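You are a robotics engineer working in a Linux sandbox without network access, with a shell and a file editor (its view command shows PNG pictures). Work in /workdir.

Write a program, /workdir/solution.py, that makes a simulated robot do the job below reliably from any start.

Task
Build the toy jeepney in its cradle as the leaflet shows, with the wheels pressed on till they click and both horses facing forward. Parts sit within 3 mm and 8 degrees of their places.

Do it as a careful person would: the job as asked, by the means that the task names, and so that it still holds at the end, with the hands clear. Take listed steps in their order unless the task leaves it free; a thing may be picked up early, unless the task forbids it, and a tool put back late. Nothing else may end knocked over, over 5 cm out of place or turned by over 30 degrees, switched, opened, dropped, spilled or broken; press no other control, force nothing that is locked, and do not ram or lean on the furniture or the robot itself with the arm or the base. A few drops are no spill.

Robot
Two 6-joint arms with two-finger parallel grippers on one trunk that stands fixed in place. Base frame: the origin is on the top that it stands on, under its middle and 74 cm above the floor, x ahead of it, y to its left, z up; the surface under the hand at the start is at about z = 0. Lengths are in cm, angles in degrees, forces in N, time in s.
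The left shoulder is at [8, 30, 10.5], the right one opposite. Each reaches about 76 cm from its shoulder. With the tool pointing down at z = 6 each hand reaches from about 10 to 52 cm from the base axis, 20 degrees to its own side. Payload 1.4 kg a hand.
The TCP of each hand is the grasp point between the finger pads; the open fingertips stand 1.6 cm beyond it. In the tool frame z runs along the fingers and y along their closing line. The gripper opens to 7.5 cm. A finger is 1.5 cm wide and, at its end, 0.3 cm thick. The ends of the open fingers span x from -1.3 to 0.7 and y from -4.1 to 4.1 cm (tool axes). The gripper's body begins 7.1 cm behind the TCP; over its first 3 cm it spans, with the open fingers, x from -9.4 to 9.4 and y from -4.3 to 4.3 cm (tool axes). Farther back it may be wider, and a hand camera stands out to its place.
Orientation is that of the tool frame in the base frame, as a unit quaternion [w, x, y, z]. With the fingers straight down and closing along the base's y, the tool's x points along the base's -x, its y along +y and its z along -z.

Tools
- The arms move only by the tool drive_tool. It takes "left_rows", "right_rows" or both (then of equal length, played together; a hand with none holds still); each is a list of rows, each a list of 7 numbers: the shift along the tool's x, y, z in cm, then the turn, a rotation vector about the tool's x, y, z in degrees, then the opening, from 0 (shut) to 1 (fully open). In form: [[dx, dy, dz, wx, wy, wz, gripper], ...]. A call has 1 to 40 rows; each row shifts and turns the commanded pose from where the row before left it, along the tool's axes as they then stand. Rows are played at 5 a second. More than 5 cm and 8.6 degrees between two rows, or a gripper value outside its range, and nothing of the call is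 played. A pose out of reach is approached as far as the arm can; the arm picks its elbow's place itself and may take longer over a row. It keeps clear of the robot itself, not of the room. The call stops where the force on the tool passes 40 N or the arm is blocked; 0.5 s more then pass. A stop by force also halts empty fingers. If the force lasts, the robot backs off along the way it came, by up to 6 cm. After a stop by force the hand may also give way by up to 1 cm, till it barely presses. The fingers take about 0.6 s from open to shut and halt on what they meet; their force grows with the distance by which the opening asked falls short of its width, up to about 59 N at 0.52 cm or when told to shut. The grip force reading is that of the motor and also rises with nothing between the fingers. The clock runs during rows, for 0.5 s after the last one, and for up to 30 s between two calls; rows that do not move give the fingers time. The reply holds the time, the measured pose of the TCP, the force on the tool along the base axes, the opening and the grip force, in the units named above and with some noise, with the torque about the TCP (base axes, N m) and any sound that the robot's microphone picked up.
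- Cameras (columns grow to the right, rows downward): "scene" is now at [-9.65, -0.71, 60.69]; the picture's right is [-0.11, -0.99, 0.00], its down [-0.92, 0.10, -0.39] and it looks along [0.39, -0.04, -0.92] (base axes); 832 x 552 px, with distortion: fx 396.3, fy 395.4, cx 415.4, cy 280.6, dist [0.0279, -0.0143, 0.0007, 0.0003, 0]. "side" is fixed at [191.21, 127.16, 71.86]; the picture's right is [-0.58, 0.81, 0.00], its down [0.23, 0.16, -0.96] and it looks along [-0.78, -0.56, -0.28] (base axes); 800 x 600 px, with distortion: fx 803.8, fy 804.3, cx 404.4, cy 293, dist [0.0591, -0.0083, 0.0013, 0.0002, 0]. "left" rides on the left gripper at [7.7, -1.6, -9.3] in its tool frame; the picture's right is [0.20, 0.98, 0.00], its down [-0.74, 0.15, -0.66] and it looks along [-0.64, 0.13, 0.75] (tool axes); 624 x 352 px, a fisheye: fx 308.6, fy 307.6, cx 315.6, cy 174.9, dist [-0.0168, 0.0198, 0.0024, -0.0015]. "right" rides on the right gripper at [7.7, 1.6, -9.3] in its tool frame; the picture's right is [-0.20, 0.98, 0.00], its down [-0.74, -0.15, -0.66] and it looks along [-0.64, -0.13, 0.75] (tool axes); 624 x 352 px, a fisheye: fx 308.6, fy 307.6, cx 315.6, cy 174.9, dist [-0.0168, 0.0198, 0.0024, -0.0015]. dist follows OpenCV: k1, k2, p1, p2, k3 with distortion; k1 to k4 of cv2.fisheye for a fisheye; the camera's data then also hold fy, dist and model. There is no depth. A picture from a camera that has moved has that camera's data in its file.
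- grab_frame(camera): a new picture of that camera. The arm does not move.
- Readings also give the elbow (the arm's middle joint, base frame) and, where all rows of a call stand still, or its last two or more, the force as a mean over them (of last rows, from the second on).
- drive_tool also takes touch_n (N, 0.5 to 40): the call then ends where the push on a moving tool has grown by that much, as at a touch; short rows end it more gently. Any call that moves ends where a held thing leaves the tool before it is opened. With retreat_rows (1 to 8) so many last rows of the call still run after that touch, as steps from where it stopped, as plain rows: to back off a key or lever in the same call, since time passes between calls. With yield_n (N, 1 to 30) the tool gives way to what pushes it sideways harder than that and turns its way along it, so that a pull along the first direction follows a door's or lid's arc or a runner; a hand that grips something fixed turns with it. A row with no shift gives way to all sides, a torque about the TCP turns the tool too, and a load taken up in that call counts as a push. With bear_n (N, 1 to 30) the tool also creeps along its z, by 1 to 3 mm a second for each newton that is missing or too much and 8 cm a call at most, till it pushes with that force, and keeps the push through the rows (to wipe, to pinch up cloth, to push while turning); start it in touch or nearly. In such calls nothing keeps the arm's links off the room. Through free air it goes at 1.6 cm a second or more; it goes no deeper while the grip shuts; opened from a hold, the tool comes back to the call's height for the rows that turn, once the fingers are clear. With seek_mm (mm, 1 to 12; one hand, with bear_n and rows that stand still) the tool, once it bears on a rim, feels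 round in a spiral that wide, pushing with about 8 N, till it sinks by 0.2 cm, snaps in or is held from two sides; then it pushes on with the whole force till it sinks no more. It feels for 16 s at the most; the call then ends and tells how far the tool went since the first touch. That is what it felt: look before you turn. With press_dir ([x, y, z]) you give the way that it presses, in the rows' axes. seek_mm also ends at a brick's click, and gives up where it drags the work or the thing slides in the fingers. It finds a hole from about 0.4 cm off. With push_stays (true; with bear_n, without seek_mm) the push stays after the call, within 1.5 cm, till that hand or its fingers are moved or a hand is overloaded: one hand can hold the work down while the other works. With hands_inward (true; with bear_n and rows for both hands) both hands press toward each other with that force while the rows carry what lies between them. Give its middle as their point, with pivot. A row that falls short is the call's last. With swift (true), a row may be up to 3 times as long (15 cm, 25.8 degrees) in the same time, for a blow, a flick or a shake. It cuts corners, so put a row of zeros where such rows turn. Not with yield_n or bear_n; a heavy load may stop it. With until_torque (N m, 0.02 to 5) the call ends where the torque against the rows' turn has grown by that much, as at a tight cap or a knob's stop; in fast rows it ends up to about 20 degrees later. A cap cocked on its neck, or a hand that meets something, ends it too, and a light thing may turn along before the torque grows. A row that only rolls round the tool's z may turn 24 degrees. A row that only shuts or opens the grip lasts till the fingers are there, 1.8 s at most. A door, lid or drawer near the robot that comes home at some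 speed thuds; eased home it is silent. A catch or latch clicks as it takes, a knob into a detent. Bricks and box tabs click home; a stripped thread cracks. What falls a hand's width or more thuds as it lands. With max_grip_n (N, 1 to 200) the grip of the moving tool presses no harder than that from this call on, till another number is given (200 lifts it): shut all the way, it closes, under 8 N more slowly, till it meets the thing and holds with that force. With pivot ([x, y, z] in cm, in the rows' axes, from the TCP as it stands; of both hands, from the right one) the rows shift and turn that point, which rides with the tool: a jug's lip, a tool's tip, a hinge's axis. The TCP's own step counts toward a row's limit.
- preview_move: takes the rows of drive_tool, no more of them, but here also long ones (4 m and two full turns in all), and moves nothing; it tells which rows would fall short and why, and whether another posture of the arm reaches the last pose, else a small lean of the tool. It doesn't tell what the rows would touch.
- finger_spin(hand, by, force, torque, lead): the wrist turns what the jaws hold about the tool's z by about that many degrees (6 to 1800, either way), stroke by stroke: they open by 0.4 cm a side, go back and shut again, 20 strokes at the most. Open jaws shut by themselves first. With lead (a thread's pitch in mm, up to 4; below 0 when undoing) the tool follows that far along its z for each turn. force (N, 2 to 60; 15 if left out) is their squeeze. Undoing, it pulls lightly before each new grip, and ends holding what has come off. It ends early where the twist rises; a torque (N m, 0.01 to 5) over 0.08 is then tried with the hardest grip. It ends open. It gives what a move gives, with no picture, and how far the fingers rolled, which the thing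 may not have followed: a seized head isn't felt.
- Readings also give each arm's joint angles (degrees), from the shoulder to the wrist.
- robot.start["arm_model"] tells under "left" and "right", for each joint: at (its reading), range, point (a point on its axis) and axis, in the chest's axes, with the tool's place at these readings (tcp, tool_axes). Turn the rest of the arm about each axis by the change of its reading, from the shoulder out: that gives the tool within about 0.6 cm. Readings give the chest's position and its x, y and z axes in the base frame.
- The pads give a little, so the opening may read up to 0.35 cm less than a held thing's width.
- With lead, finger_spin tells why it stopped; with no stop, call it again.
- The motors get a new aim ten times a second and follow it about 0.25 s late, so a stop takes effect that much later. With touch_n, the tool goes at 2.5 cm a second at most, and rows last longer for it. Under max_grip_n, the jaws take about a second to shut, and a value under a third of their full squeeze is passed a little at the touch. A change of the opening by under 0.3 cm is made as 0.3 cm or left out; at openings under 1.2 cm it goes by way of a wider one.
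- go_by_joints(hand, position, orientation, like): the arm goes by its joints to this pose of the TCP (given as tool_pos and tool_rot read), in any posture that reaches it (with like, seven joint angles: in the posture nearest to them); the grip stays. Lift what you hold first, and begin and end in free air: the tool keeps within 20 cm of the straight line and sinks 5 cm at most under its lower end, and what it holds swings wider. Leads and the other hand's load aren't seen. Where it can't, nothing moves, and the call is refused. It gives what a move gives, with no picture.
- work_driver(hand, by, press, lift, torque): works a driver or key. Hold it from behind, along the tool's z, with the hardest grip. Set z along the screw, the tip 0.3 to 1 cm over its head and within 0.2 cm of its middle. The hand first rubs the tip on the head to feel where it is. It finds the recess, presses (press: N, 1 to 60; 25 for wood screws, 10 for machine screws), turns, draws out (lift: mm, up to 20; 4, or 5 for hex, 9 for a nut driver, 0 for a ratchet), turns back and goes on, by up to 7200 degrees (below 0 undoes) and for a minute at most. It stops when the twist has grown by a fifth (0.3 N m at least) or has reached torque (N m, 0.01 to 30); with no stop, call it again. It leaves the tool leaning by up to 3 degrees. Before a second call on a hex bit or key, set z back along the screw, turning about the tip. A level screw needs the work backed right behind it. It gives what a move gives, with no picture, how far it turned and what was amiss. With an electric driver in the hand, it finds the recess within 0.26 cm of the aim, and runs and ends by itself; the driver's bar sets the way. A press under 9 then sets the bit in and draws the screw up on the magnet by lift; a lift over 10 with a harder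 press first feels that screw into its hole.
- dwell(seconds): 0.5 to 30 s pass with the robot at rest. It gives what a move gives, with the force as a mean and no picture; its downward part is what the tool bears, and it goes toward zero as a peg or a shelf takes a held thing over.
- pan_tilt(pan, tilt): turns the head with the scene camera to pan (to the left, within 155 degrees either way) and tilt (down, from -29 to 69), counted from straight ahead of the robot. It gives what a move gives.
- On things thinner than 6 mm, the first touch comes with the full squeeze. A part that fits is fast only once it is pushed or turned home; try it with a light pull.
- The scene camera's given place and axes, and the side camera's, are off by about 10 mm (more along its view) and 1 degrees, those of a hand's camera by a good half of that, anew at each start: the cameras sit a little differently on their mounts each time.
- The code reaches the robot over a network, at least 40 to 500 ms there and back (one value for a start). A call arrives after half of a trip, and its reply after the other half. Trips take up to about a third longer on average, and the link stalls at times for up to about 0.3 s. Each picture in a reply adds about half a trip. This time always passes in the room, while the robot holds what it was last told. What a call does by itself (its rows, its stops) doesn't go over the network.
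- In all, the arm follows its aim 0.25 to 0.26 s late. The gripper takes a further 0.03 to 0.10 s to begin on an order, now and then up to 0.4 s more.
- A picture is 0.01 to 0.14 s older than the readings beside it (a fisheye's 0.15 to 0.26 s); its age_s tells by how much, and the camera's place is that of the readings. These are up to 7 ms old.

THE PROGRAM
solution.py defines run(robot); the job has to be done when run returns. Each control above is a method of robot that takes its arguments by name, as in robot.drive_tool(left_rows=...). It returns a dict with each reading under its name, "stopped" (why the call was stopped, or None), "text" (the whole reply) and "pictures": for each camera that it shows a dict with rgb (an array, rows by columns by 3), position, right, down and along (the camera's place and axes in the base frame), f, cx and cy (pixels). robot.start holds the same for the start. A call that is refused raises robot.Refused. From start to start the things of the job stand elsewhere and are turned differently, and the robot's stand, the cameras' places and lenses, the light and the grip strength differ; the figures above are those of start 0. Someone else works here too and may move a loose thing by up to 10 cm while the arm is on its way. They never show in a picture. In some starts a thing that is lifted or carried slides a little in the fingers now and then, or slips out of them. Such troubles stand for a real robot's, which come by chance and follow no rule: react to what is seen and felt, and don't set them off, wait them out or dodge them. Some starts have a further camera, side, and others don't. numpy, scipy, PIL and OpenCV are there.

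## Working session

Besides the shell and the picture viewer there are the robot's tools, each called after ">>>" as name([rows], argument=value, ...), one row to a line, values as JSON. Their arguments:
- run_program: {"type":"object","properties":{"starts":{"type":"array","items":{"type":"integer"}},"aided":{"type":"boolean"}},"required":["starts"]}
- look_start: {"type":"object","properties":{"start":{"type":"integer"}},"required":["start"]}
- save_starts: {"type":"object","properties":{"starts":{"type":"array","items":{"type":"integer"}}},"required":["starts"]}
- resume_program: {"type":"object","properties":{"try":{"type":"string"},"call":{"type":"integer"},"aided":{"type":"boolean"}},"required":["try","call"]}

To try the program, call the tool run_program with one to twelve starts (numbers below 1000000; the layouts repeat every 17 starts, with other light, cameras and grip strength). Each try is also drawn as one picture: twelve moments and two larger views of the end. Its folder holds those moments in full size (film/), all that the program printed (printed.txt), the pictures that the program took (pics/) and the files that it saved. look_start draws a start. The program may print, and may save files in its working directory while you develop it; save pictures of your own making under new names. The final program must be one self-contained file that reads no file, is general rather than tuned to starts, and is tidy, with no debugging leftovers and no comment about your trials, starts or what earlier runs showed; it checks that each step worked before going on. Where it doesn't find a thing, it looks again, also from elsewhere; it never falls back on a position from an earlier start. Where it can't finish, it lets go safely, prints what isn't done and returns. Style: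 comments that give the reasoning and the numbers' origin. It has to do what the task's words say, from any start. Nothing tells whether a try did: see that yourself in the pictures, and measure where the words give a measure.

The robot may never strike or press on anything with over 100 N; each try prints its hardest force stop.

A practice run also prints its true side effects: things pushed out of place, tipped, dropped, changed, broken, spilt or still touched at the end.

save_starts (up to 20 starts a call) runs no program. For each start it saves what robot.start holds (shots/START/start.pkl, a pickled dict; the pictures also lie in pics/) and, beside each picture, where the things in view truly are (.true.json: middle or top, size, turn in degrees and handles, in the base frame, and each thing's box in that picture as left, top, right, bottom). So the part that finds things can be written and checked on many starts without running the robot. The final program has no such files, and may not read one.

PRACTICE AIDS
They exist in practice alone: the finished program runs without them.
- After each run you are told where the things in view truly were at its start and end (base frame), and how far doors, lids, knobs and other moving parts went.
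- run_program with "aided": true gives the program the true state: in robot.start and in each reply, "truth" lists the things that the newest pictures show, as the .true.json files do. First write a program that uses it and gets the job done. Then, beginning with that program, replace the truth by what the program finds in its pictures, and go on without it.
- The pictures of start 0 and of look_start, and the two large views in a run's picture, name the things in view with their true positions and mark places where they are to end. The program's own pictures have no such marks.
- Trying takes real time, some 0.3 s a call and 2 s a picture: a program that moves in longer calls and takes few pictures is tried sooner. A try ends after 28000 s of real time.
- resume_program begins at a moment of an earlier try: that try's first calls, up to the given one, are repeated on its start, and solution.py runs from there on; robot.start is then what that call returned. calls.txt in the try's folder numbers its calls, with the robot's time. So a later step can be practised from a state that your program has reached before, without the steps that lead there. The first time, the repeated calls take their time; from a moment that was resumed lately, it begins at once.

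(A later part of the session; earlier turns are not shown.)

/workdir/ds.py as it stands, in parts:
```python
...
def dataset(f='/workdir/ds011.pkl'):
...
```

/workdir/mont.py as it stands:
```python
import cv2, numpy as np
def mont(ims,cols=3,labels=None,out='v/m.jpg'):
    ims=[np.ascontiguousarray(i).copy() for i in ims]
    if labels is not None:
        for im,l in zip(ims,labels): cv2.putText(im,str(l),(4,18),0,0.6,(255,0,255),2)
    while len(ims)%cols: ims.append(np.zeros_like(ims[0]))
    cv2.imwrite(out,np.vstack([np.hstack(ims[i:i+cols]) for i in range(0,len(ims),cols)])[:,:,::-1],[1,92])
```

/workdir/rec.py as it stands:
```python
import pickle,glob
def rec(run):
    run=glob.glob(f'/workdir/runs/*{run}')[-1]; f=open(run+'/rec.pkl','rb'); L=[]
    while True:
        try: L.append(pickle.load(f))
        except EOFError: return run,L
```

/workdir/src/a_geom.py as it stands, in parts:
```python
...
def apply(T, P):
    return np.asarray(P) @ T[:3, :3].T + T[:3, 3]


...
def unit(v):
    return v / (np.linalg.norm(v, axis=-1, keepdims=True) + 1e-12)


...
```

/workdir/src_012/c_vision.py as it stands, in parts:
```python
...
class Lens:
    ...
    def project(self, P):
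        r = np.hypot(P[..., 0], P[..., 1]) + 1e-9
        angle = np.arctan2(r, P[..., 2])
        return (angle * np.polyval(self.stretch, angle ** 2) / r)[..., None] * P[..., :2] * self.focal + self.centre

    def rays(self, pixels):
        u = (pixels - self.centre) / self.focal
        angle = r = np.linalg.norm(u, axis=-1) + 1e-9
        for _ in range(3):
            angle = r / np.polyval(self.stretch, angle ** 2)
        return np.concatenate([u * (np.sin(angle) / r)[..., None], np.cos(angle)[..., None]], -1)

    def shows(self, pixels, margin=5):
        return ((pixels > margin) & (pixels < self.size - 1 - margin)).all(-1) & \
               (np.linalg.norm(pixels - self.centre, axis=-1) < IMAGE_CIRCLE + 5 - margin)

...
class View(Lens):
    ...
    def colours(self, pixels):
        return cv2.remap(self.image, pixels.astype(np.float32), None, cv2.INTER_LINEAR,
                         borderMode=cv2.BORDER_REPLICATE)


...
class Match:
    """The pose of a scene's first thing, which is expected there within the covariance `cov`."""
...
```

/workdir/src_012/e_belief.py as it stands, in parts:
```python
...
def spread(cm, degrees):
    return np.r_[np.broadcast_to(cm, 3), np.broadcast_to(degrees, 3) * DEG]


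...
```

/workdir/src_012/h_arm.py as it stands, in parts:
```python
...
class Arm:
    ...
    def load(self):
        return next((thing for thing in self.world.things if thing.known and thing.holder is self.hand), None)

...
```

```bash
cd /workdir; for s in 011_start{0,1,3,4,5,6,7,8,10,13,16} 012_start{17,18,21,22,30}; do grep -h "LEFT roof" -B1 runs/$s/log.txt | tail -2 | sed 's/.*|| //' | tr '\n' ' ' | cut -c1-170; echo " $s"; done; cat t30.py | cut -c1-200; ls v | head -50
```

```text
true 3.3 -0.0 11.9 yaw 0 err 0.05 -0.06 -0.03  128  279.7  17.9m   LEFT roof 0.01 -0.04 0.00 | 0.5 0.6 0.3 
 011_start0
true 3.2 0.2 12.3 yaw -2 err -0.02 -0.15 -0.04  460  659.4  39.8m   LEFT roof -0.18 0.05 0.40 | 0.2 3.2 0.5 
 011_start1
 011_start3
true 3.1 0.1 9.4 yaw 0 err 0.17 -0.14 2.47  387  578.8  33.9m   LEFT roof 0.00 0.00 0.00 | 0.0 0.0 0.0 
 011_start4
 011_start5
 011_start6
true -14.5 -38.9 1.5 yaw -1 err -0.15 -0.74 -0.25  426  625.1  38.7m   LEFT roof -0.03 0.16 -0.08 | 0.2 1.1 0.3 
 011_start7
 011_start8
true 3.2 0.1 11.9 yaw 0 err 0.05 -0.08 -0.03  205  317.4  20.3m   LEFT roof -0.05 0.01 0.00 | -0.1 0.7 -0.2 
 011_start10
 011_start13
 011_start16
true 3.0 -0.0 11.9 yaw 0 err 0.17 0.00 0.05  162  344.9  32.3m   LEFT roof -0.17 0.01 0.08 | 0.3 0.9 0.4 
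 012_start17
true 3.0 0.0 11.9 yaw 0 err 0.05 -0.04 0.09  202  433.6  34.3m   LEFT roof -0.26 -0.03 0.12 | 0.2 1.1 -0.8 
 012_start18
true 3.0 0.1 11.9 yaw 0 err 0.11 0.00 0.01  152  330.8  30.7m   LEFT roof -0.15 0.08 0.04 | 0.5 0.8 0.4 
 012_start21
true 3.2 0.1 11.9 yaw 0 err 0.01 0.06 0.09  218  434.6  33.1m   LEFT roof -0.10 0.13 0.12 | -0.3 0.6 0.1 
 012_start22
true 3.1 0.0 11.9 yaw 0 err 0.12 0.02 0.05  205  423.0  33.9m   LEFT roof -0.06 0.02 0.08 | 0.2 0.6 0.3 
 012_start30
from load import *
from rec import rec
import collections
out=collections.defaultdict(list)
for d in sorted(glob.glob('runs/01[1-9]_start*')):
    if not os.path.exists(d+'/rec.pkl'): continue
    _,L=rec(d[5:]); last={}
    for k,a,r in L:
        for t in r.get('truth',[]):
            n=NAMES.get(t['name'])
            if n in('chassis','roof','bonnet','sign','windscreen'): last[n]=t
            if n in('horse','bench','panel') and 'chassis' in last:
                c=last['chassis']; p=apply(inv(flat(*c['centre'][:2],c['yaw']*DEG)),t['centre'])
                if abs(p[2]-{'horse':10.0,'bench':5.9,'panel':7.9}[n])<.06 and abs(p[1])<4: last[n,p[1]>0]=t
    F=lambda t:flat(*t['centre'][:2],t['yaw']*DEG)
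    for n,t in last.items():
        k=n if isinstance(n,str) else n[0]
        par={'sign':'roof','horse':'bonnet'}.get(k,'chassis')
        if k=='chassis' or par not in last: continue
        p=apply(inv(F(last[par])),t['centre'])
        if abs(p[2]-{'horse':10.0,'bench':5.9,'panel':7.9,'windscreen':7.9,'bonnet':6.8,'roof':11.9,'sign':12.9}[k])<.11: out[n].append(p[:2])
for n,v in out.items(): print(n,np.mean(v,0),np.std(v,0),len(v)); 
print(np.array(out['sign']).T)
for k in('chassis','roof','bonnet','horse'): print(k,SHAPES[k].centre,SHAPES[k].hi.max(0)-SHAPES[k].lo.min(0))
print([ (t['name'],t.get('size')) for t in L[0][2]['truth']])
a.jpg
b.jpg
c.jpg
m.jpg
m0.jpg
m1.jpg
m2.jpg
```

```bash
cd /workdir; for s in 18 22 30; do echo == $s; awk '/MOVE roof/{f=1} f&&/hover|seated|LEFT|look|corners/{print} /LEFT roof/{exit}' runs/012_start$s/log.txt | tail -9 | sed 's/^ *\([0-9]*\) *[0-9.]* *[0-9.]*m/\1/' | cut -c1-250; done; cat t31.py | cut -c1-200; ls runs/003_start10 runs/003_start10/pics | head -40
```

```text
== 18
188   look hand 0.74/0.2/645, roof 0.71/1.5/1357, chassis! 0.26/0.5/26, right board 0.70/0.6/482 || true 12.1 -39.8 3.0 yaw 71 err 0.06 -0.05 0.01
190   look hand 0.63/0.6/639, roof 0.74/1.6/1332, left board 0.73/0.6/216, right board 0.84/1.0/277, sign 0.64/0.3/157 || true 3.5 0.1 14.5 yaw 1 err -0.01 0.02 0.09
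192   look hand 0.66/0.6/654, roof 0.70/0.4/1353, left board 0.72/1.5/270, right board 0.79/2.6/300, sign 0.60/1.1/166 || true 3.5 -0.1 12.7 yaw 0 err -0.07 0.06 0.04
193   hover 0.06 -0.00 1.04 | -0.1 -0.1 -0.1 in hand 1.14 -0.02 3.55 | -0.3 176.3 -0.2
194   seated -0.20 0.09 0.45 | -0.0 0.5 -0.2 in hand 1.14 -0.02 3.55 | -0.3 176.3 -0.2
195   seated -0.25 0.02 0.17 | 0.1 0.5 -0.3 in hand 1.14 -0.02 3.55 | -0.3 176.3 -0.2
196   seated -0.22 0.09 0.10 | 0.1 0.2 -0.0 in hand 1.14 -0.02 3.55 | -0.3 176.3 -0.2
198   look hand 0.73/0.6/851, roof 0.78/2.4/1284, left board 0.76/0.8/256, right board 0.83/0.7/291, sign 0.60/0.5/159 || true 3.0 0.0 11.9 yaw 0 err 0.09 0.02 0.08
198   LEFT roof -0.23 0.02 0.11 | 0.0 1.3 -0.2
== 22
205   look hand 0.78/0.6/570, roof 0.65/2.0/1138, chassis 0.65/0.9/168, right board 0.72/0.8/563, sign 0.41/0.2/57 || true 0.7 -45.0 2.8 yaw 65 err -0.04 0.04 0.09
207   look hand 0.81/0.6/567, roof 0.65/0.8/1142, left board 0.72/2.6/204 || true 2.9 -0.1 14.9 yaw 0 err 0.09 -0.04 -0.05
209   look hand 0.80/0.6/563, roof 0.66/0.4/1142, left board 0.77/0.4/228 || true 3.4 -0.0 12.9 yaw 0 err -0.01 -0.04 -0.02
211   hover 0.00 -0.03 1.05 | 0.1 -0.4 -0.2 in hand 2.05 -0.01 2.57 | -0.1 -159.6 0.6
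212   seated 0.03 0.15 0.46 | -0.0 -0.4 0.1 in hand 2.05 -0.01 2.57 | -0.1 -159.6 0.6
213   seated 0.02 -0.09 0.10 | -0.0 0.0 -0.2 in hand 2.05 -0.01 2.57 | -0.1 -159.6 0.6
214   seated 0.02 -0.08 0.08 | -0.1 0.0 -0.1 in hand 2.05 -0.01 2.57 | -0.1 -159.6 0.6
216   look hand 0.80/0.7/706, roof 0.53/1.4/1098, left board 0.78/0.5/277 || true 3.2 0.1 11.9 yaw 0 err 0.02 -0.04 0.08
216   LEFT roof -0.10 0.03 0.11 | -0.0 0.7 -0.0
== 30
193   look hand 0.66/0.6/414, roof 0.42/1.6/1111 || true 8.6 -40.4 2.4 yaw -96 err 0.03 -0.03 0.13
195   look hand 0.75/0.5/529, roof 0.42/0.7/1120, left board 0.57/1.0/92 || true 2.9 -0.2 14.1 yaw -1 err 0.22 0.10 0.04
197   look hand 0.80/0.6/522, roof 0.43/0.5/1123, left board 0.64/1.8/113, right board 0.91/0.5/36 || true 3.0 -0.2 13.2 yaw 0 err 0.15 0.09 0.03
200   hover 0.02 0.03 1.14 | 0.2 0.1 -0.1 in hand 2.31 -0.03 2.39 | 0.1 -150.4 -0.2
201   seated -0.01 -0.22 0.42 | 0.1 0.2 -0.2 in hand 2.31 -0.03 2.39 | 0.1 -150.4 -0.2
202   seated -0.05 0.07 0.17 | -0.0 -0.1 0.1 in hand 2.31 -0.03 2.39 | 0.1 -150.4 -0.2
203   seated -0.01 0.10 0.12 | 0.1 -0.3 0.2 in hand 2.31 -0.03 2.39 | 0.1 -150.4 -0.2
205   look hand 0.76/0.5/618, roof 0.43/1.2/918, left board 0.68/1.1/119 || true 3.1 0.0 11.9 yaw 0 err 0.12 0.02 0.05
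205   LEFT roof -0.06 0.02 0.08 | 0.2 0.6 0.3
# montage of close views of a kind: t31.py DS kind step offset [raw]
from ds import *
kind=sys.argv[2]; ims=[]; names=[]; c=0
for s,n,gv,lens,sc,tr in dataset(sys.argv[1]):
    for j,(k,sh,T) in enumerate(sc):
        if k!=kind: continue
        p=apply(T,sh.centre)
        if np.linalg.norm(p)>float(sys.argv[5]) or not lens.shows(lens.project(p),30): continue
        c+=1
        if c%int(sys.argv[3])!=int(sys.argv[4]) or len(ims)>=6: continue
        v=gv(); rest=[x[1:] for i,x in enumerate(sc) if i!=j]; m=Match(v,[(sh,T)]+rest,np.diag(spread(.1,.7)**2))
        im=draw(None,Shot(None,None,None,v),1.5,None,.7,[]) 
        e=Edges(v,[(sh,m.pose)]+rest,2,3000); q=np.rint((e.pixels+.5)*1.5-.5).astype(int)[e.plain]
        if 'raw' not in sys.argv: im[q[:,1],q[:,0]]=(255,0,255)
        ims.append(im); names.append(f'{s} {n} {m.score:.2f}')
mont(ims,2,names)
runs/003_start10:
calls.txt
film
film.png
log.pkl
pics
printed.txt
solution.py

runs/003_start10/pics:
000_left.json
000_left.png
000_right.json
000_right.png
000_scene.json
000_scene.png
000_side.json
000_side.png
006_left.json
006_left.png
008_left.json
008_left.png
010_left.json
010_left.png
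013_left.json
013_left.png
015_left.json
015_left.png
017_left.json
017_left.png
020_left.json
020_left.png
022_left.json
022_left.png
024_left.json
024_left.png
027_left.json
027_left.png
029_left.json
029_left.png
```

```bash
cd /workdir; python - <<'EOF'
import cv2,glob,numpy as np
fs=sorted(glob.glob('runs/003_start10/pics/0*_left.png'))[1:]
ims=[cv2.resize(cv2.imread(f),(520,293)) for f in fs]
while len(ims)%3: ims.append(0*ims[0])
cv2.imwrite('v/m.jpg',np.vstack([np.hstack(ims[i:i+3]) for i in range(0,len(ims),3)]))
print(fs)
EOF
ls *.py | tr '\n' ' '; ls *.png *.jpg 2>/dev/null
```

```text
['runs/003_start10/pics/006_left.png', 'runs/003_start10/pics/008_left.png', 'runs/003_start10/pics/010_left.png', 'runs/003_start10/pics/013_left.png', 'runs/003_start10/pics/015_left.png', 'runs/003_start10/pics/017_left.png', 'runs/003_start10/pics/020_left.png', 'runs/003_start10/pics/022_left.png', 'runs/003_start10/pics/024_left.png', 'runs/003_start10/pics/027_left.png', 'runs/003_start10/pics/029_left.png']
cal1.py cal2.py cal3.py crop.py dev.py devrun.py ds.py ed.py fake.py far.py gen1.py gen2.py hops.py ins.py kerr.py kin.py lay.py load.py mj.py mkds.py mont.py ov.py pm.py rec.py rect.py sol_main.py solution.py t1.py t10.py t11.py t12.py t13.py t14.py t15.py t16.py t2.py t20.py t21.py t22.py t23.py t24.py t25.py t26.py t27.py t3.py t30.py t31.py t32.py t33.py t34.py t35.py t36.py t4.py t5.py t6.py t7.py t8.py t9.py tr.py vis0.py 
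```

View /workdir/v/m.jpg

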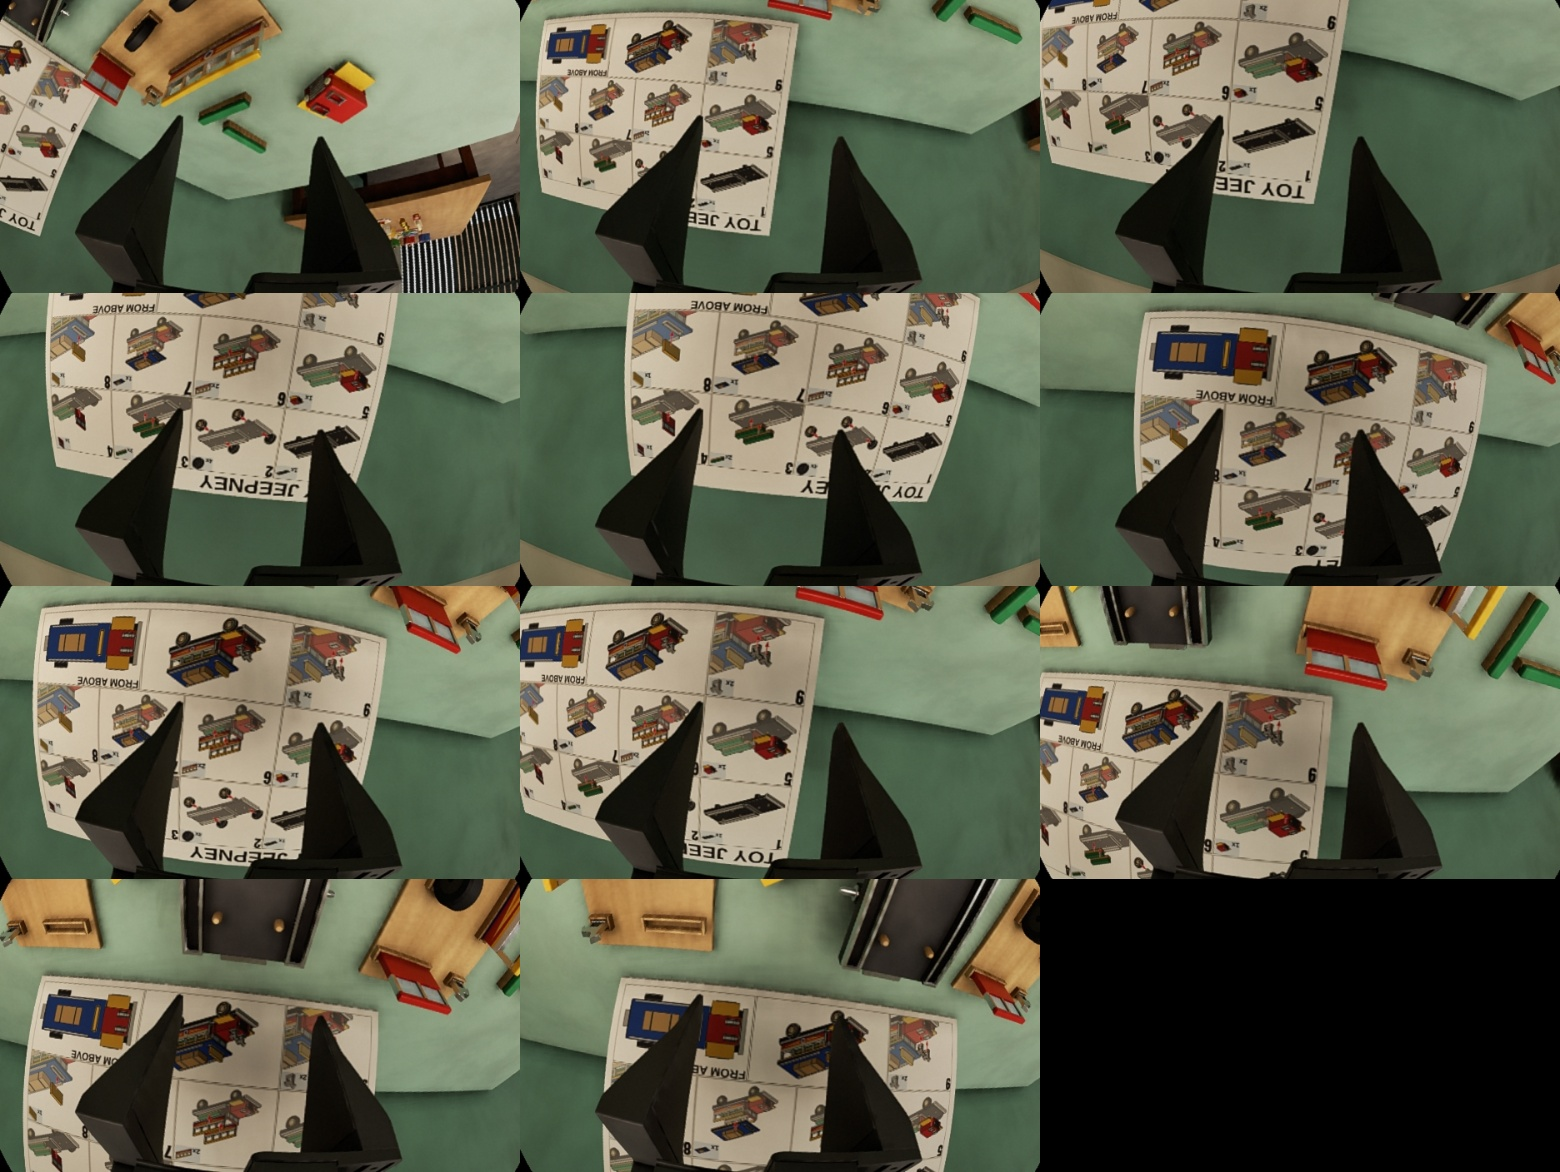

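```bash
cd /workdir; export OMP_NUM_THREADS=1; cat > t37.py <<'EOF'
# super-resolve the leaflet's top view
from load import *
import json
def pic(n):
    j=json.load(open(f'runs/003_start10/pics/{n:03d}_left.json')); j['rgb']=cv2.imread(f'runs/003_start10/pics/{n:03d}_left.png')[...,::-1]; return j
C={17:[(110,26),(265,36),(262,128),(106,116)],20:[(57,30),(175,22),(170,126),(53,112)],27:[(54,124),(178,120),(166,210),(40,200)],29:[(122,126),(280,132),(272,236),(112,220)],8:[(28,28),(110,20),(106,92),(24,88)]}
S=(900,600); out={}
for n,c in C.items():
    p=pic(n); L=Lens(p); r=L.rays(np.array(c,float)); m=unit(r.mean(0)); R=rot(np.cross(m,UP)/np.linalg.norm(np.cross(m,UP))*np.arccos(m[2])); u=r@R.T; u=u[:,:2]/u[:,2:]
    H=cv2.getPerspectiveTransform(np.float32([(0,0),(900,0),(900,600),(0,600)]),np.float32(u))
    g=np.stack([*np.meshgrid(np.arange(900),np.arange(600)),np.ones((600,900))],-1)@H.T
    g=g/g[...,2:]
    out[n]=cv2.remap(p['rgb'].astype(np.float32),L.project(g@R).astype(np.float32),None,cv2.INTER_LANCZOS4)
pickle.dump(out,open('/tmp/top.pkl','wb'))
o=list(out.values()); cv2.imwrite('v/m.jpg',np.vstack([np.hstack(o[:2]),np.hstack(o[2:4])])[...,::-1].clip(0,255)*1.3)
EOF
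python t37.py
```

```text
[ WARN:0@1.677] global loadsave.cpp:1063 imwrite_ Unsupported depth image for selected encoder is fallbacked to CV_8U.
```

View /workdir/v/m.jpg

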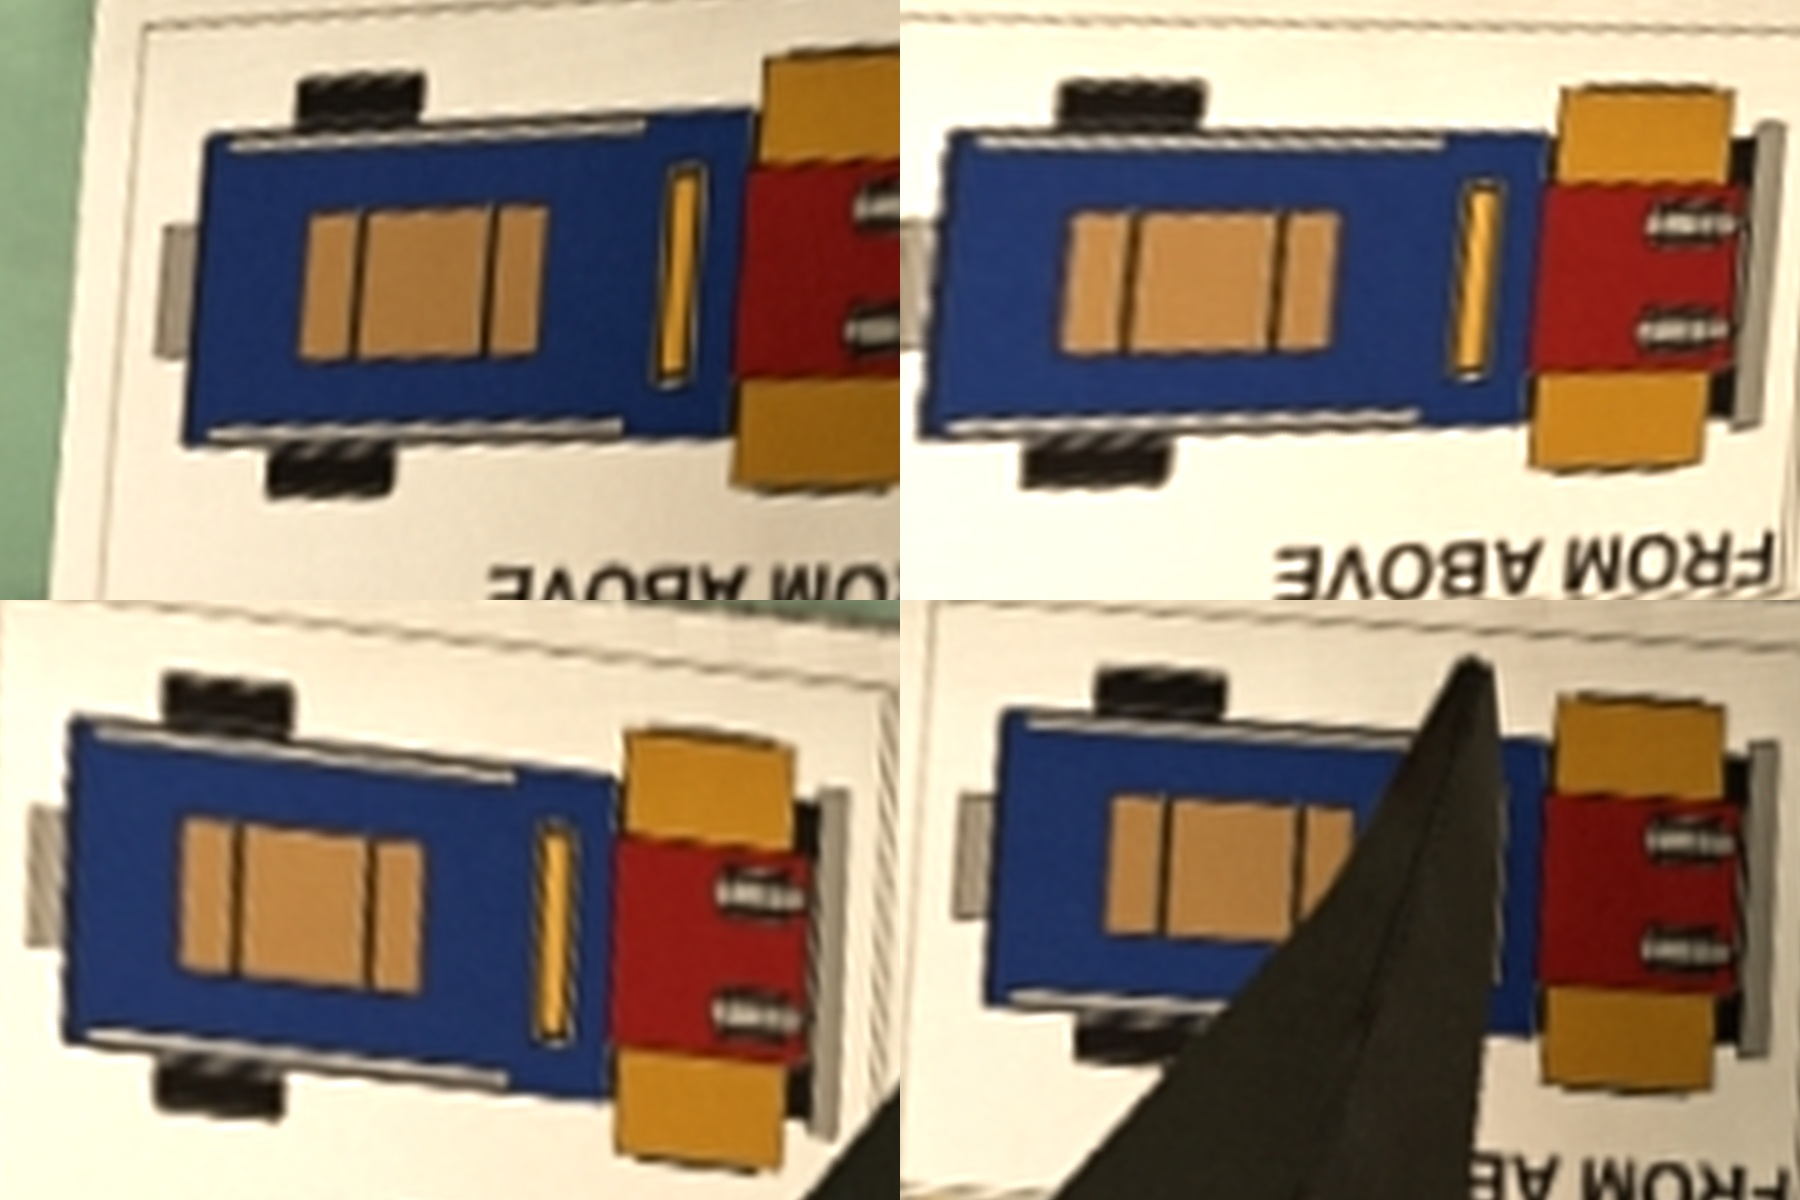

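```bash
cd /workdir; export OMP_NUM_THREADS=1; cat > t38.py <<'EOF'
from load import *
from scipy.optimize import least_squares
from scipy.ndimage import map_coordinates
O=pickle.load(open('/tmp/top.pkl','rb'))
# corners: roof rear top, roof rear bottom, fender front top, fender front bottom
C={20:[(52,130),(18,440),(835,88),(800,465)],27:[(72,112),(62,440),(792,140),(782,570)],29:[(103,105),(85,402),(825,103),(812,492)],17:None}
M=np.float32([(12.24,4.29),(12.24,-4.29),(-11.62,5.59),(-11.62,-5.59)])
# (axis, value, range of other, group, outward sign)
F=[(0,13.38,(-1.3,1.3),0,1),(0,-13.36,(-4,4),0,-1)]
for s in SIDES:
    r=lambda a,b:(s*a,s*b)
    F+=[(0,9.28,r(4.8,5.3),0,1),(0,4.92,r(4.8,5.3),0,-1),(0,-11.62,r(4.8,5.3),0,-1),(0,-6.05,r(4.8,5.3),0,1),(1,s*5.59,(-11,-6.6),0,s),(1,s*1.72,(12.7,13.1),0,s),(1,s*5.72,(5.8,8.4),0,s),
        (0,12.24,r(2.2,3.6),1,1),(1,s*4.29,(-5,-3),1,s),(1,s*1.96,(3,6.4),1,s)]
F+=[(0,3.3+5.3,(-1.5,1.5),1,1),(0,3.3-2.54,(-1.5,1.5),1,-1)]
for n in (20,27,29):
    im=O[n]; H=cv2.getPerspectiveTransform(M,np.float32(C[n]))
    def P(H,p): q=np.c_[p,np.ones(len(p))]@H.T; return q[:,:2]/q[:,2:]
    def prof(H,ax,v,rg,half=.6):
        t=np.arange(-half,half,.02); pr=0
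        for o in np.linspace(*rg,9):
            p=np.c_[v+t,o+0*t][:,::1-2*ax]; q=P(H,p); pr=pr+np.stack([map_coordinates(im[...,c],q.T[::-1],order=1) for c in range(3)],1)/9
        return t,pr
    for it in range(3):
        obs=[]
        for ax,v,rg,g,sg in F:
            if n==29 and (g==1 and (v<5 and ax==0 or ax==1) or ax==0 and 4<v<5 and rg[0]<0): continue
            if n==20 and v>13: continue
            t,pr=prof(H,ax,v,rg); d=np.linalg.norm(np.gradient(pr,axis=0),axis=1); w=np.maximum(d-.5*d.max(),0); k=np.abs(t-t[d.argmax()])<.2; e=(t*w*k).sum()/(w*k).sum()
            obs.append((ax,v,g,sg,P(H,np.array([[v+e,np.mean(rg)]])[:,::1-2*ax])[0],e))
        def res(x):
            Hi=np.r_[x[:8],1].reshape(3,3); return [P(Hi,q[None])[0,ax]-v-sg*x[8]-(x[9] if g and not ax else 0) for ax,v,g,sg,q,_ in obs]
        Hi=np.linalg.inv(H); r=least_squares(res,np.r_[(Hi/Hi[2,2]).ravel()[:8],0,0],x_scale='jac',loss='soft_l1',f_scale=.05); H=np.linalg.inv(np.r_[r.x[:8],1].reshape(3,3))
    print(n,'outline',r.x[8].round(3),'roof dx',r.x[9].round(3),'res',[(o[1],round(x,2)) for o,x in zip(obs,r.fun) if o[0]==0])
    for name,v,sg in(('strap',2.49,-1),('strap',6.94,-1),('sign',-3.78,1)):
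        t,pr=prof(H,0,v,(-1.4,1.4),.7); w=sg*pr[:,0]; w=np.maximum(w-(w.max()+np.median(w[[0,-1]]))/2,0); print('  ',name,round((t*w).sum()/w.sum(),3),end='')
    print()
EOF
python t38.py
```

```text
20 outline 0.062 roof dx -0.031 res [(-13.36, np.float64(-0.45)), (9.28, np.float64(-0.04)), (4.92, np.float64(0.01)), (-11.62, np.float64(0.04)), (-6.05, np.float64(0.02)), (12.24, np.float64(0.12)), (9.28, np.float64(-0.08)), (4.92, np.float64(0.03)), (-11.62, np.float64(0.03)), (-6.05, np.float64(0.02)), (12.24, np.float64(0.13)), (8.6, np.float64(-0.2)), (0.7599999999999998, np.float64(-0.09))]
   strap -0.268   strap -0.313   sign -0.089
27 outline 0.067 roof dx -0.083 res [(13.38, np.float64(0.04)), (-13.36, np.float64(-0.07)), (9.28, np.float64(-0.11)), (4.92, np.float64(0.01)), (-11.62, np.float64(0.03)), (-6.05, np.float64(0.02)), (12.24, np.float64(0.05)), (9.28, np.float64(-0.13)), (4.92, np.float64(0.01)), (-11.62, np.float64(0.02)), (-6.05, np.float64(0.02)), (12.24, np.float64(0.07)), (8.6, np.float64(-0.21)), (0.7599999999999998, np.float64(-0.03))]
   strap -0.267   strap -0.342   sign -0.079
29 outline 0.069 roof dx 0.017 res [(13.38, np.float64(0.08)), (-13.36, np.float64(-0.05)), (9.28, np.float64(-0.06)), (-11.62, np.float64(0.02)), (-6.05, np.float64(0.02)), (12.24, np.float64(0.04)), (9.28, np.float64(-0.08)), (4.92, np.float64(0.02)), (-11.62, np.float64(0.03)), (-6.05, np.float64(0.0)), (12.24, np.float64(0.02)), (8.6, np.float64(-0.29))]
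   strap -0.267   strap -0.324   sign -0.626
```

```bash
cd /workdir; export OMP_NUM_THREADS=1; cat ds.py | cut -c1-200; cat cal3.py | cut -c1-220; python - <<'EOF'
import json,glob
j=json.load(open(sorted(glob.glob('shots/10/pics/*scene*.true.json'))[0]))
for t in (j if isinstance(j,list) else j.get('things',j)):
    if any(k in t['name'] for k in('roof','sign','chassis','panel')): print(t)
EOF
```

```text
# dataset of looks of a run: yields (run,n,view,scene[(kind,shape,T)])
from load import *
from rec import rec
def kind_of(solids):
    n=len(solids); a=solids[0][0]; ext=tuple(np.round(np.ptp(np.vstack([solids[0][0],solids[0][1]]),axis=0)))
    return {(25,8,1):'chassis',(25,13,1):'board',(7,5,3):'bonnet',(7,6,3):'bonnet',(18,9,1):'roof',(15,1,1):'panel',(1,6,4):'windscreen',(2,1,1):'horse',(4,1,4):'wheel',(10,2,1):'bench',(1,5,3):'sign'
def looks(name):
    run,L=rec(name)
    for f in sorted(glob.glob(run+'/o*.pkl')):
        n=int(f[-8:-4]); _,_,scene=pickle.load(open(f,'rb'))
        if L[n][0]!='grab_frame': continue
        yield n,L[n][2]['pictures'][L[n][1]['camera']],[(kind_of(s),s,T) for s,T in scene],L[n][2].get('truth',[])
_C={}
def cached(so):
    key=(len(so),so[0][0].round(2).tobytes())
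    if key not in _C: _C[key]=Shape(so)
    return _C[key]
def dataset(f='/workdir/ds011.pkl'):
    for s,n,pic,scene,tr in pickle.load(open(f,'rb')):
        nb=iter(('left board','right board') if sum(k=='board' for k,_,_ in scene)==2 else ('right board',)*2)
        sc=[]
        for k,so,T in scene:
            if k=='board': k=next(nb)
            sc.append((k,cached(so) if k=='other' else SHAPES[k],T))
        yield s,n,(lambda pic=pic: View(dict(pic,rgb=cv2.imdecode(pic['rgb'],1)))),Lens(dict(pic,rgb=np.zeros((352,624,3)))),sc,tr
# bundle adjust of one kind's shape over recorded looks
from ds import *
from types import SimpleNamespace as NS
def chassis(p):
    s_=[box(p.x0,p.x1,-p.w,p.w,p.zb,DECK,BLACK),box(p.b0,p.b1,-p.bw,p.bw,p.bz0,p.bz1,CHROME),box(p.x1,p.s1,-p.sw,p.sw,p.sz0,p.sz1,CHROME),
        box(p.c0,p.c1,-p.cw,p.cw,0,p.cz,WOOD),box(p.c0,p.c1,-p.cw,p.cw,p.cz,p.zb,ANY)]
    s_+=socket(p.wx,0,p.whx,p.why,p.wall,DECK,p.top,BLACK)
    for s in SIDES:
        s_+=socket(p.px,s*p.py,p.phx,p.phy,p.wall,DECK,p.top,BLACK,flush=s)
        for x in (p.a0,p.a1):
            s_+=[box(x-p.hx,x+p.hx,s*2.6,s*p.hy,p.hz,p.zb,BLACK),rod((x,p.az),p.cr,1,s*p.hy,s*p.col,CHROME),rod((x,p.az),p.ar,1,s*p.col,s*p.tip,CHROME,p.ar-.04,8)]
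    for peg in [(p.g0,p.gy),(p.g0,-p.gy),(p.g1,p.gy),(p.g1,-p.gy),(p.g2,0),(p.g3,0)]:
        s_+=[rod(peg,p.gr,2,DECK,p.gz,WOOD,sides=10),rod(peg,p.gr,2,p.gz,p.gt,WOOD,p.gr2,10)]
    return s_
def roof(p):
    s_=[box(-p.l,p.l,-p.w,p.w,.54,p.t,BLUE),box(p.c0,p.c1,-p.cw,p.cw,p.t,p.cz,WOOD)]
    s_+=[box(x-p.sw,x+p.sw,-p.cw-.02,p.cw+.02,p.t,p.cz+.02,BLACK) for x in(p.s0,p.s1)]
    s_+=socket(p.x,0,p.hx,p.hy,p.wall,p.t,p.top,BLUE)
    for s in SIDES: s_+=[box(p.l0,p.l1,s*p.li,s*p.lo,p.lz,.54,YELLOW),box(p.r0,p.r1,s*p.ri,s*p.ro,p.t,p.rz,mirroring(BLUE,CHROME))]
    return s_
def bonnet(p):
    s_=[box(p.x0,p.x1,-p.w,p.w,0,p.t,RED),box(p.g0,p.x0,-p.gw,p.gw,p.gz0,p.gz1,ANY)]
    for s in SIDES:
        s_+=[box(p.f0,p.f1,s*p.w,s*p.fw,p.fz0,p.fz1,YELLOW),rod((s*p.ly,p.lz),p.lr,0,p.lx,p.x0,CHROME)]
        s_+=socket(p.x,s*p.y,p.hx,p.hy,p.wall,p.t,p.top,RED)
    return s_
PAR=dict(chassis=dict(x0=-12.5,x1=12.33,w=4.21,zb=3.7,b0=-13.31,b1=-12.76,bw=4.4,bz0=3.41,bz1=4.46,s1=13.41,sw=1.7,sz0=3.75,sz1=3.95,c0=-11.55,c1=11.37,cw=2.6,cz=1.94,wx=-4.41,whx=.48,why=3.18,wall=.22,top=5.52,px=4.2,py
 roof=dict(l=8.94,w=4.28,t=1.16,c0=-2.61,c1=5.26,cw=1.93,cz=2.9,sw=.13,s0=-.9,s1=3.53,x=-7.,hx=.48,hy=2.8,wall=.22,top=1.76,l0=-8.59,l1=9.,li=4.04,lo=4.29,lz=0.,r0=-5.65,r1=8.29,ri=3.84,ro=4.15,rz=1.63),
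 bonnet=dict(x0=-3.47,x1=3.57,w=2.73,t=3.31,g0=-3.63,gw=1.49,gz0=.53,gz1=2.9,f0=-2.86,f1=2.71,fw=5.59,fz0=.78,fz1=1.02,ly=2.16,lz=2.2,lr=.47,lx=-3.75,x=-1.79,y=1.6,hx=1.02,hy=.51,wall=.2,top=4.02))
FIX=dict(chassis=dict(g0=.01,g1=.02,a0=.03,a1=.03),roof=dict(l=.01),bonnet=dict(x0=.02,x1=.02))
if __name__=='__main__':
    kind=sys.argv[1]; fn=globals()[kind]; par=dict(PAR[kind]); keys=list(par); p0=np.array(list(par.values())); p=p0.copy()
    data=[]; prev=None
    for f in sys.argv[3:]:
      for s,n,gv,lens,sc,tr in dataset(f):
        for j,(k,sh,T) in enumerate(sc):
            if k!=kind: continue
            near=np.linalg.norm(apply(T,sh.skin),axis=1); vis=lens.shows(lens.project(apply(T,sh.skin)),5)&(near<22)
            if vis.mean()<.3 or (prev is not None and np.abs(prev-T).max()<.7): continue
            prev=T; data.append([gv,T,[x[1:] for i,x in enumerate(sc) if i!=j]])
    rng=np.random.default_rng(0); data=[data[i] for i in rng.permutation(len(data))[:int(sys.argv[2])]]; print(len(data))
    sig=np.array([FIX[kind].get(k,.15) for k in keys]); cov=np.diag(spread(.15,1)**2)
    for it in range(4):
        mk=lambda v:Shape(fn(NS(**dict(zip(keys,v))))); sh=mk(p); D=[mk(p+1e-3*e) for e in np.eye(len(p))]
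        dA=np.stack([(d.a-sh.a)*1e3 for d in D],-1); dB=np.stack([(d.b-sh.b)*1e3 for d in D],-1)
        H=np.diag(1/sig**2)*20; g=H@(p0-p); sc=[]
        for d in data:
            v=d[0](); m=Match(v,[(sh,d[1])]+d[2],cov); d[1]=m.pose
            if not m.length: continue
            sc.append(m.score)
            if m.score<.4: continue
            e=Edges(v,[(sh,m.pose)]+d[2],2,800); off,q=e.find(v,4); ab=sh.b-sh.a
            t=np.clip(np.einsum('pek,ek->pe',e.points[:,None]-sh.a,ab)/((ab**2).sum(1)+1e-9),0,1); k=np.linalg.norm(sh.a+t[...,None]*ab-e.points[:,None],axis=2).argmin(1); t=t[np.arange(len(k)),k][:,None,None]
            J=np.einsum('pk,pkn->pn',e.across[:,:3],dA[k]*(1-t)+dB[k]*t); w=q*np.sqrt(e.trust)/(1+(off/2)**2)**2; w*=min(1,60/w.sum())
            A=(e.across.T*w)@e.across+np.linalg.inv(cov)*.2; B=(e.across.T*w)@J; X=np.linalg.solve(A,B)
            H+=(J.T*w)@J-B.T@X; g+=J.T@(w*off)-X.T@(e.across.T@(w*off))
        p=p+1.3*np.linalg.solve(H,g); print(it,len(sc),np.percentile(sc,[10,50,90]),flush=True)
    sd=np.sqrt(np.diag(np.linalg.inv(H))*20)
    print(', '.join(f'{k} {a:.2f}>{b:.2f}'+('?' if s>.1 else '') for k,a,b,s in zip(keys,p0,p,sd)))
{'name': 'side panel', 'centre': [30.2, 57.5, 3.9], 'size': [15.0, 0.7, 6.2], 'yaw': -3.0, 'tilt': 0, 'foot_top_z': [0.8, 7.0], 'box': [210, 158, 274, 228]}
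{'name': 'side panel', 'centre': [29.9, 10.3, 3.9], 'size': [15.0, 0.7, 6.2], 'yaw': -1.0, 'tilt': 0, 'foot_top_z': [0.8, 7.0], 'box': [448, 237, 488, 322]}
{'name': 'toy roof', 'centre': [21.6, -5.1, 1.5], 'size': [18.0, 8.7, 2.9], 'yaw': 132.0, 'tilt': 0, 'foot_top_z': [0.0, 2.9], 'box': [475, 326, 604, 409]}
{'name': 'route sign', 'centre': [37.4, 26.5, 1.3], 'size': [0.7, 5.2, 2.6], 'yaw': -147.0, 'tilt': 0, 'foot_top_z': [0.0, 2.6], 'box': [388, 221, 415, 235]}
{'name': 'jeepney chassis', 'centre': [31.1, 35.0, 3.8], 'size': [27.0, 9.2, 3.6], 'yaw': 0.0, 'tilt': 0, 'foot_top_z': [2.0, 5.6], 'box': [282, 173, 396, 292]}
```

```bash
cd /workdir; export OMP_NUM_THREADS=1; cat > t39.py <<'EOF'
from ds import *
rows=[]; ims=[]; prev=None
for f in('ds011.pkl','ds012.pkl'):
  for s,n,gv,lens,sc,tr in dataset(f):
    for j,(k,sh,T) in enumerate(sc):
        if k!='roof': continue
        eye=inv(T)[:3,3]
        if np.linalg.norm(eye)>30 or abs(eye[0])>14 or not lens.shows(lens.project(apply(T,[(-9,0,1),(9,0,1)])),8).all() or (prev is not None and np.abs(prev-T).max()<1): continue
        prev=T; v=gv(); rest=[x[1:] for i,x in enumerate(sc) if i!=j]; m=Match(v,[(sh,T)]+rest,np.diag(spread(.15,1)**2))
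        if m.score<.5: continue
        def rect(z):
            g=np.stack(np.meshgrid(np.arange(-10,10,.025),np.arange(-1.5,1.5,.05),z),-1)[:,:,0]; return v.colours(lens.project(apply(m.pose,g)))
        a,b=rect(1.16),rect(2.87); im=a.copy(); im[:,270:650]=b[:,270:650]
        for x in(-8.94,-7.08-.7,-7.08+.7,-2.54,-.81,3.64,5.3,8.94): im[:14,int((x+10)*40)]=(255,0,255)
        im=im.clip(0,255).astype(np.uint8); cv2.putText(im,f'{s} {n} eye {eye.round()} {m.score:.2f}',(0,56),0,.45,(255,255,255)); ims.append(im)
print(len(ims)); ims=ims[::max(1,len(ims)//28)][:28]
if len(ims)%2: ims.append(0*ims[0])
cv2.imwrite('v/m.jpg',np.hstack([np.vstack(ims[::2]),np.vstack(ims[1::2])])[...,::-1])
EOF
python t39.py
```

```text
32
```

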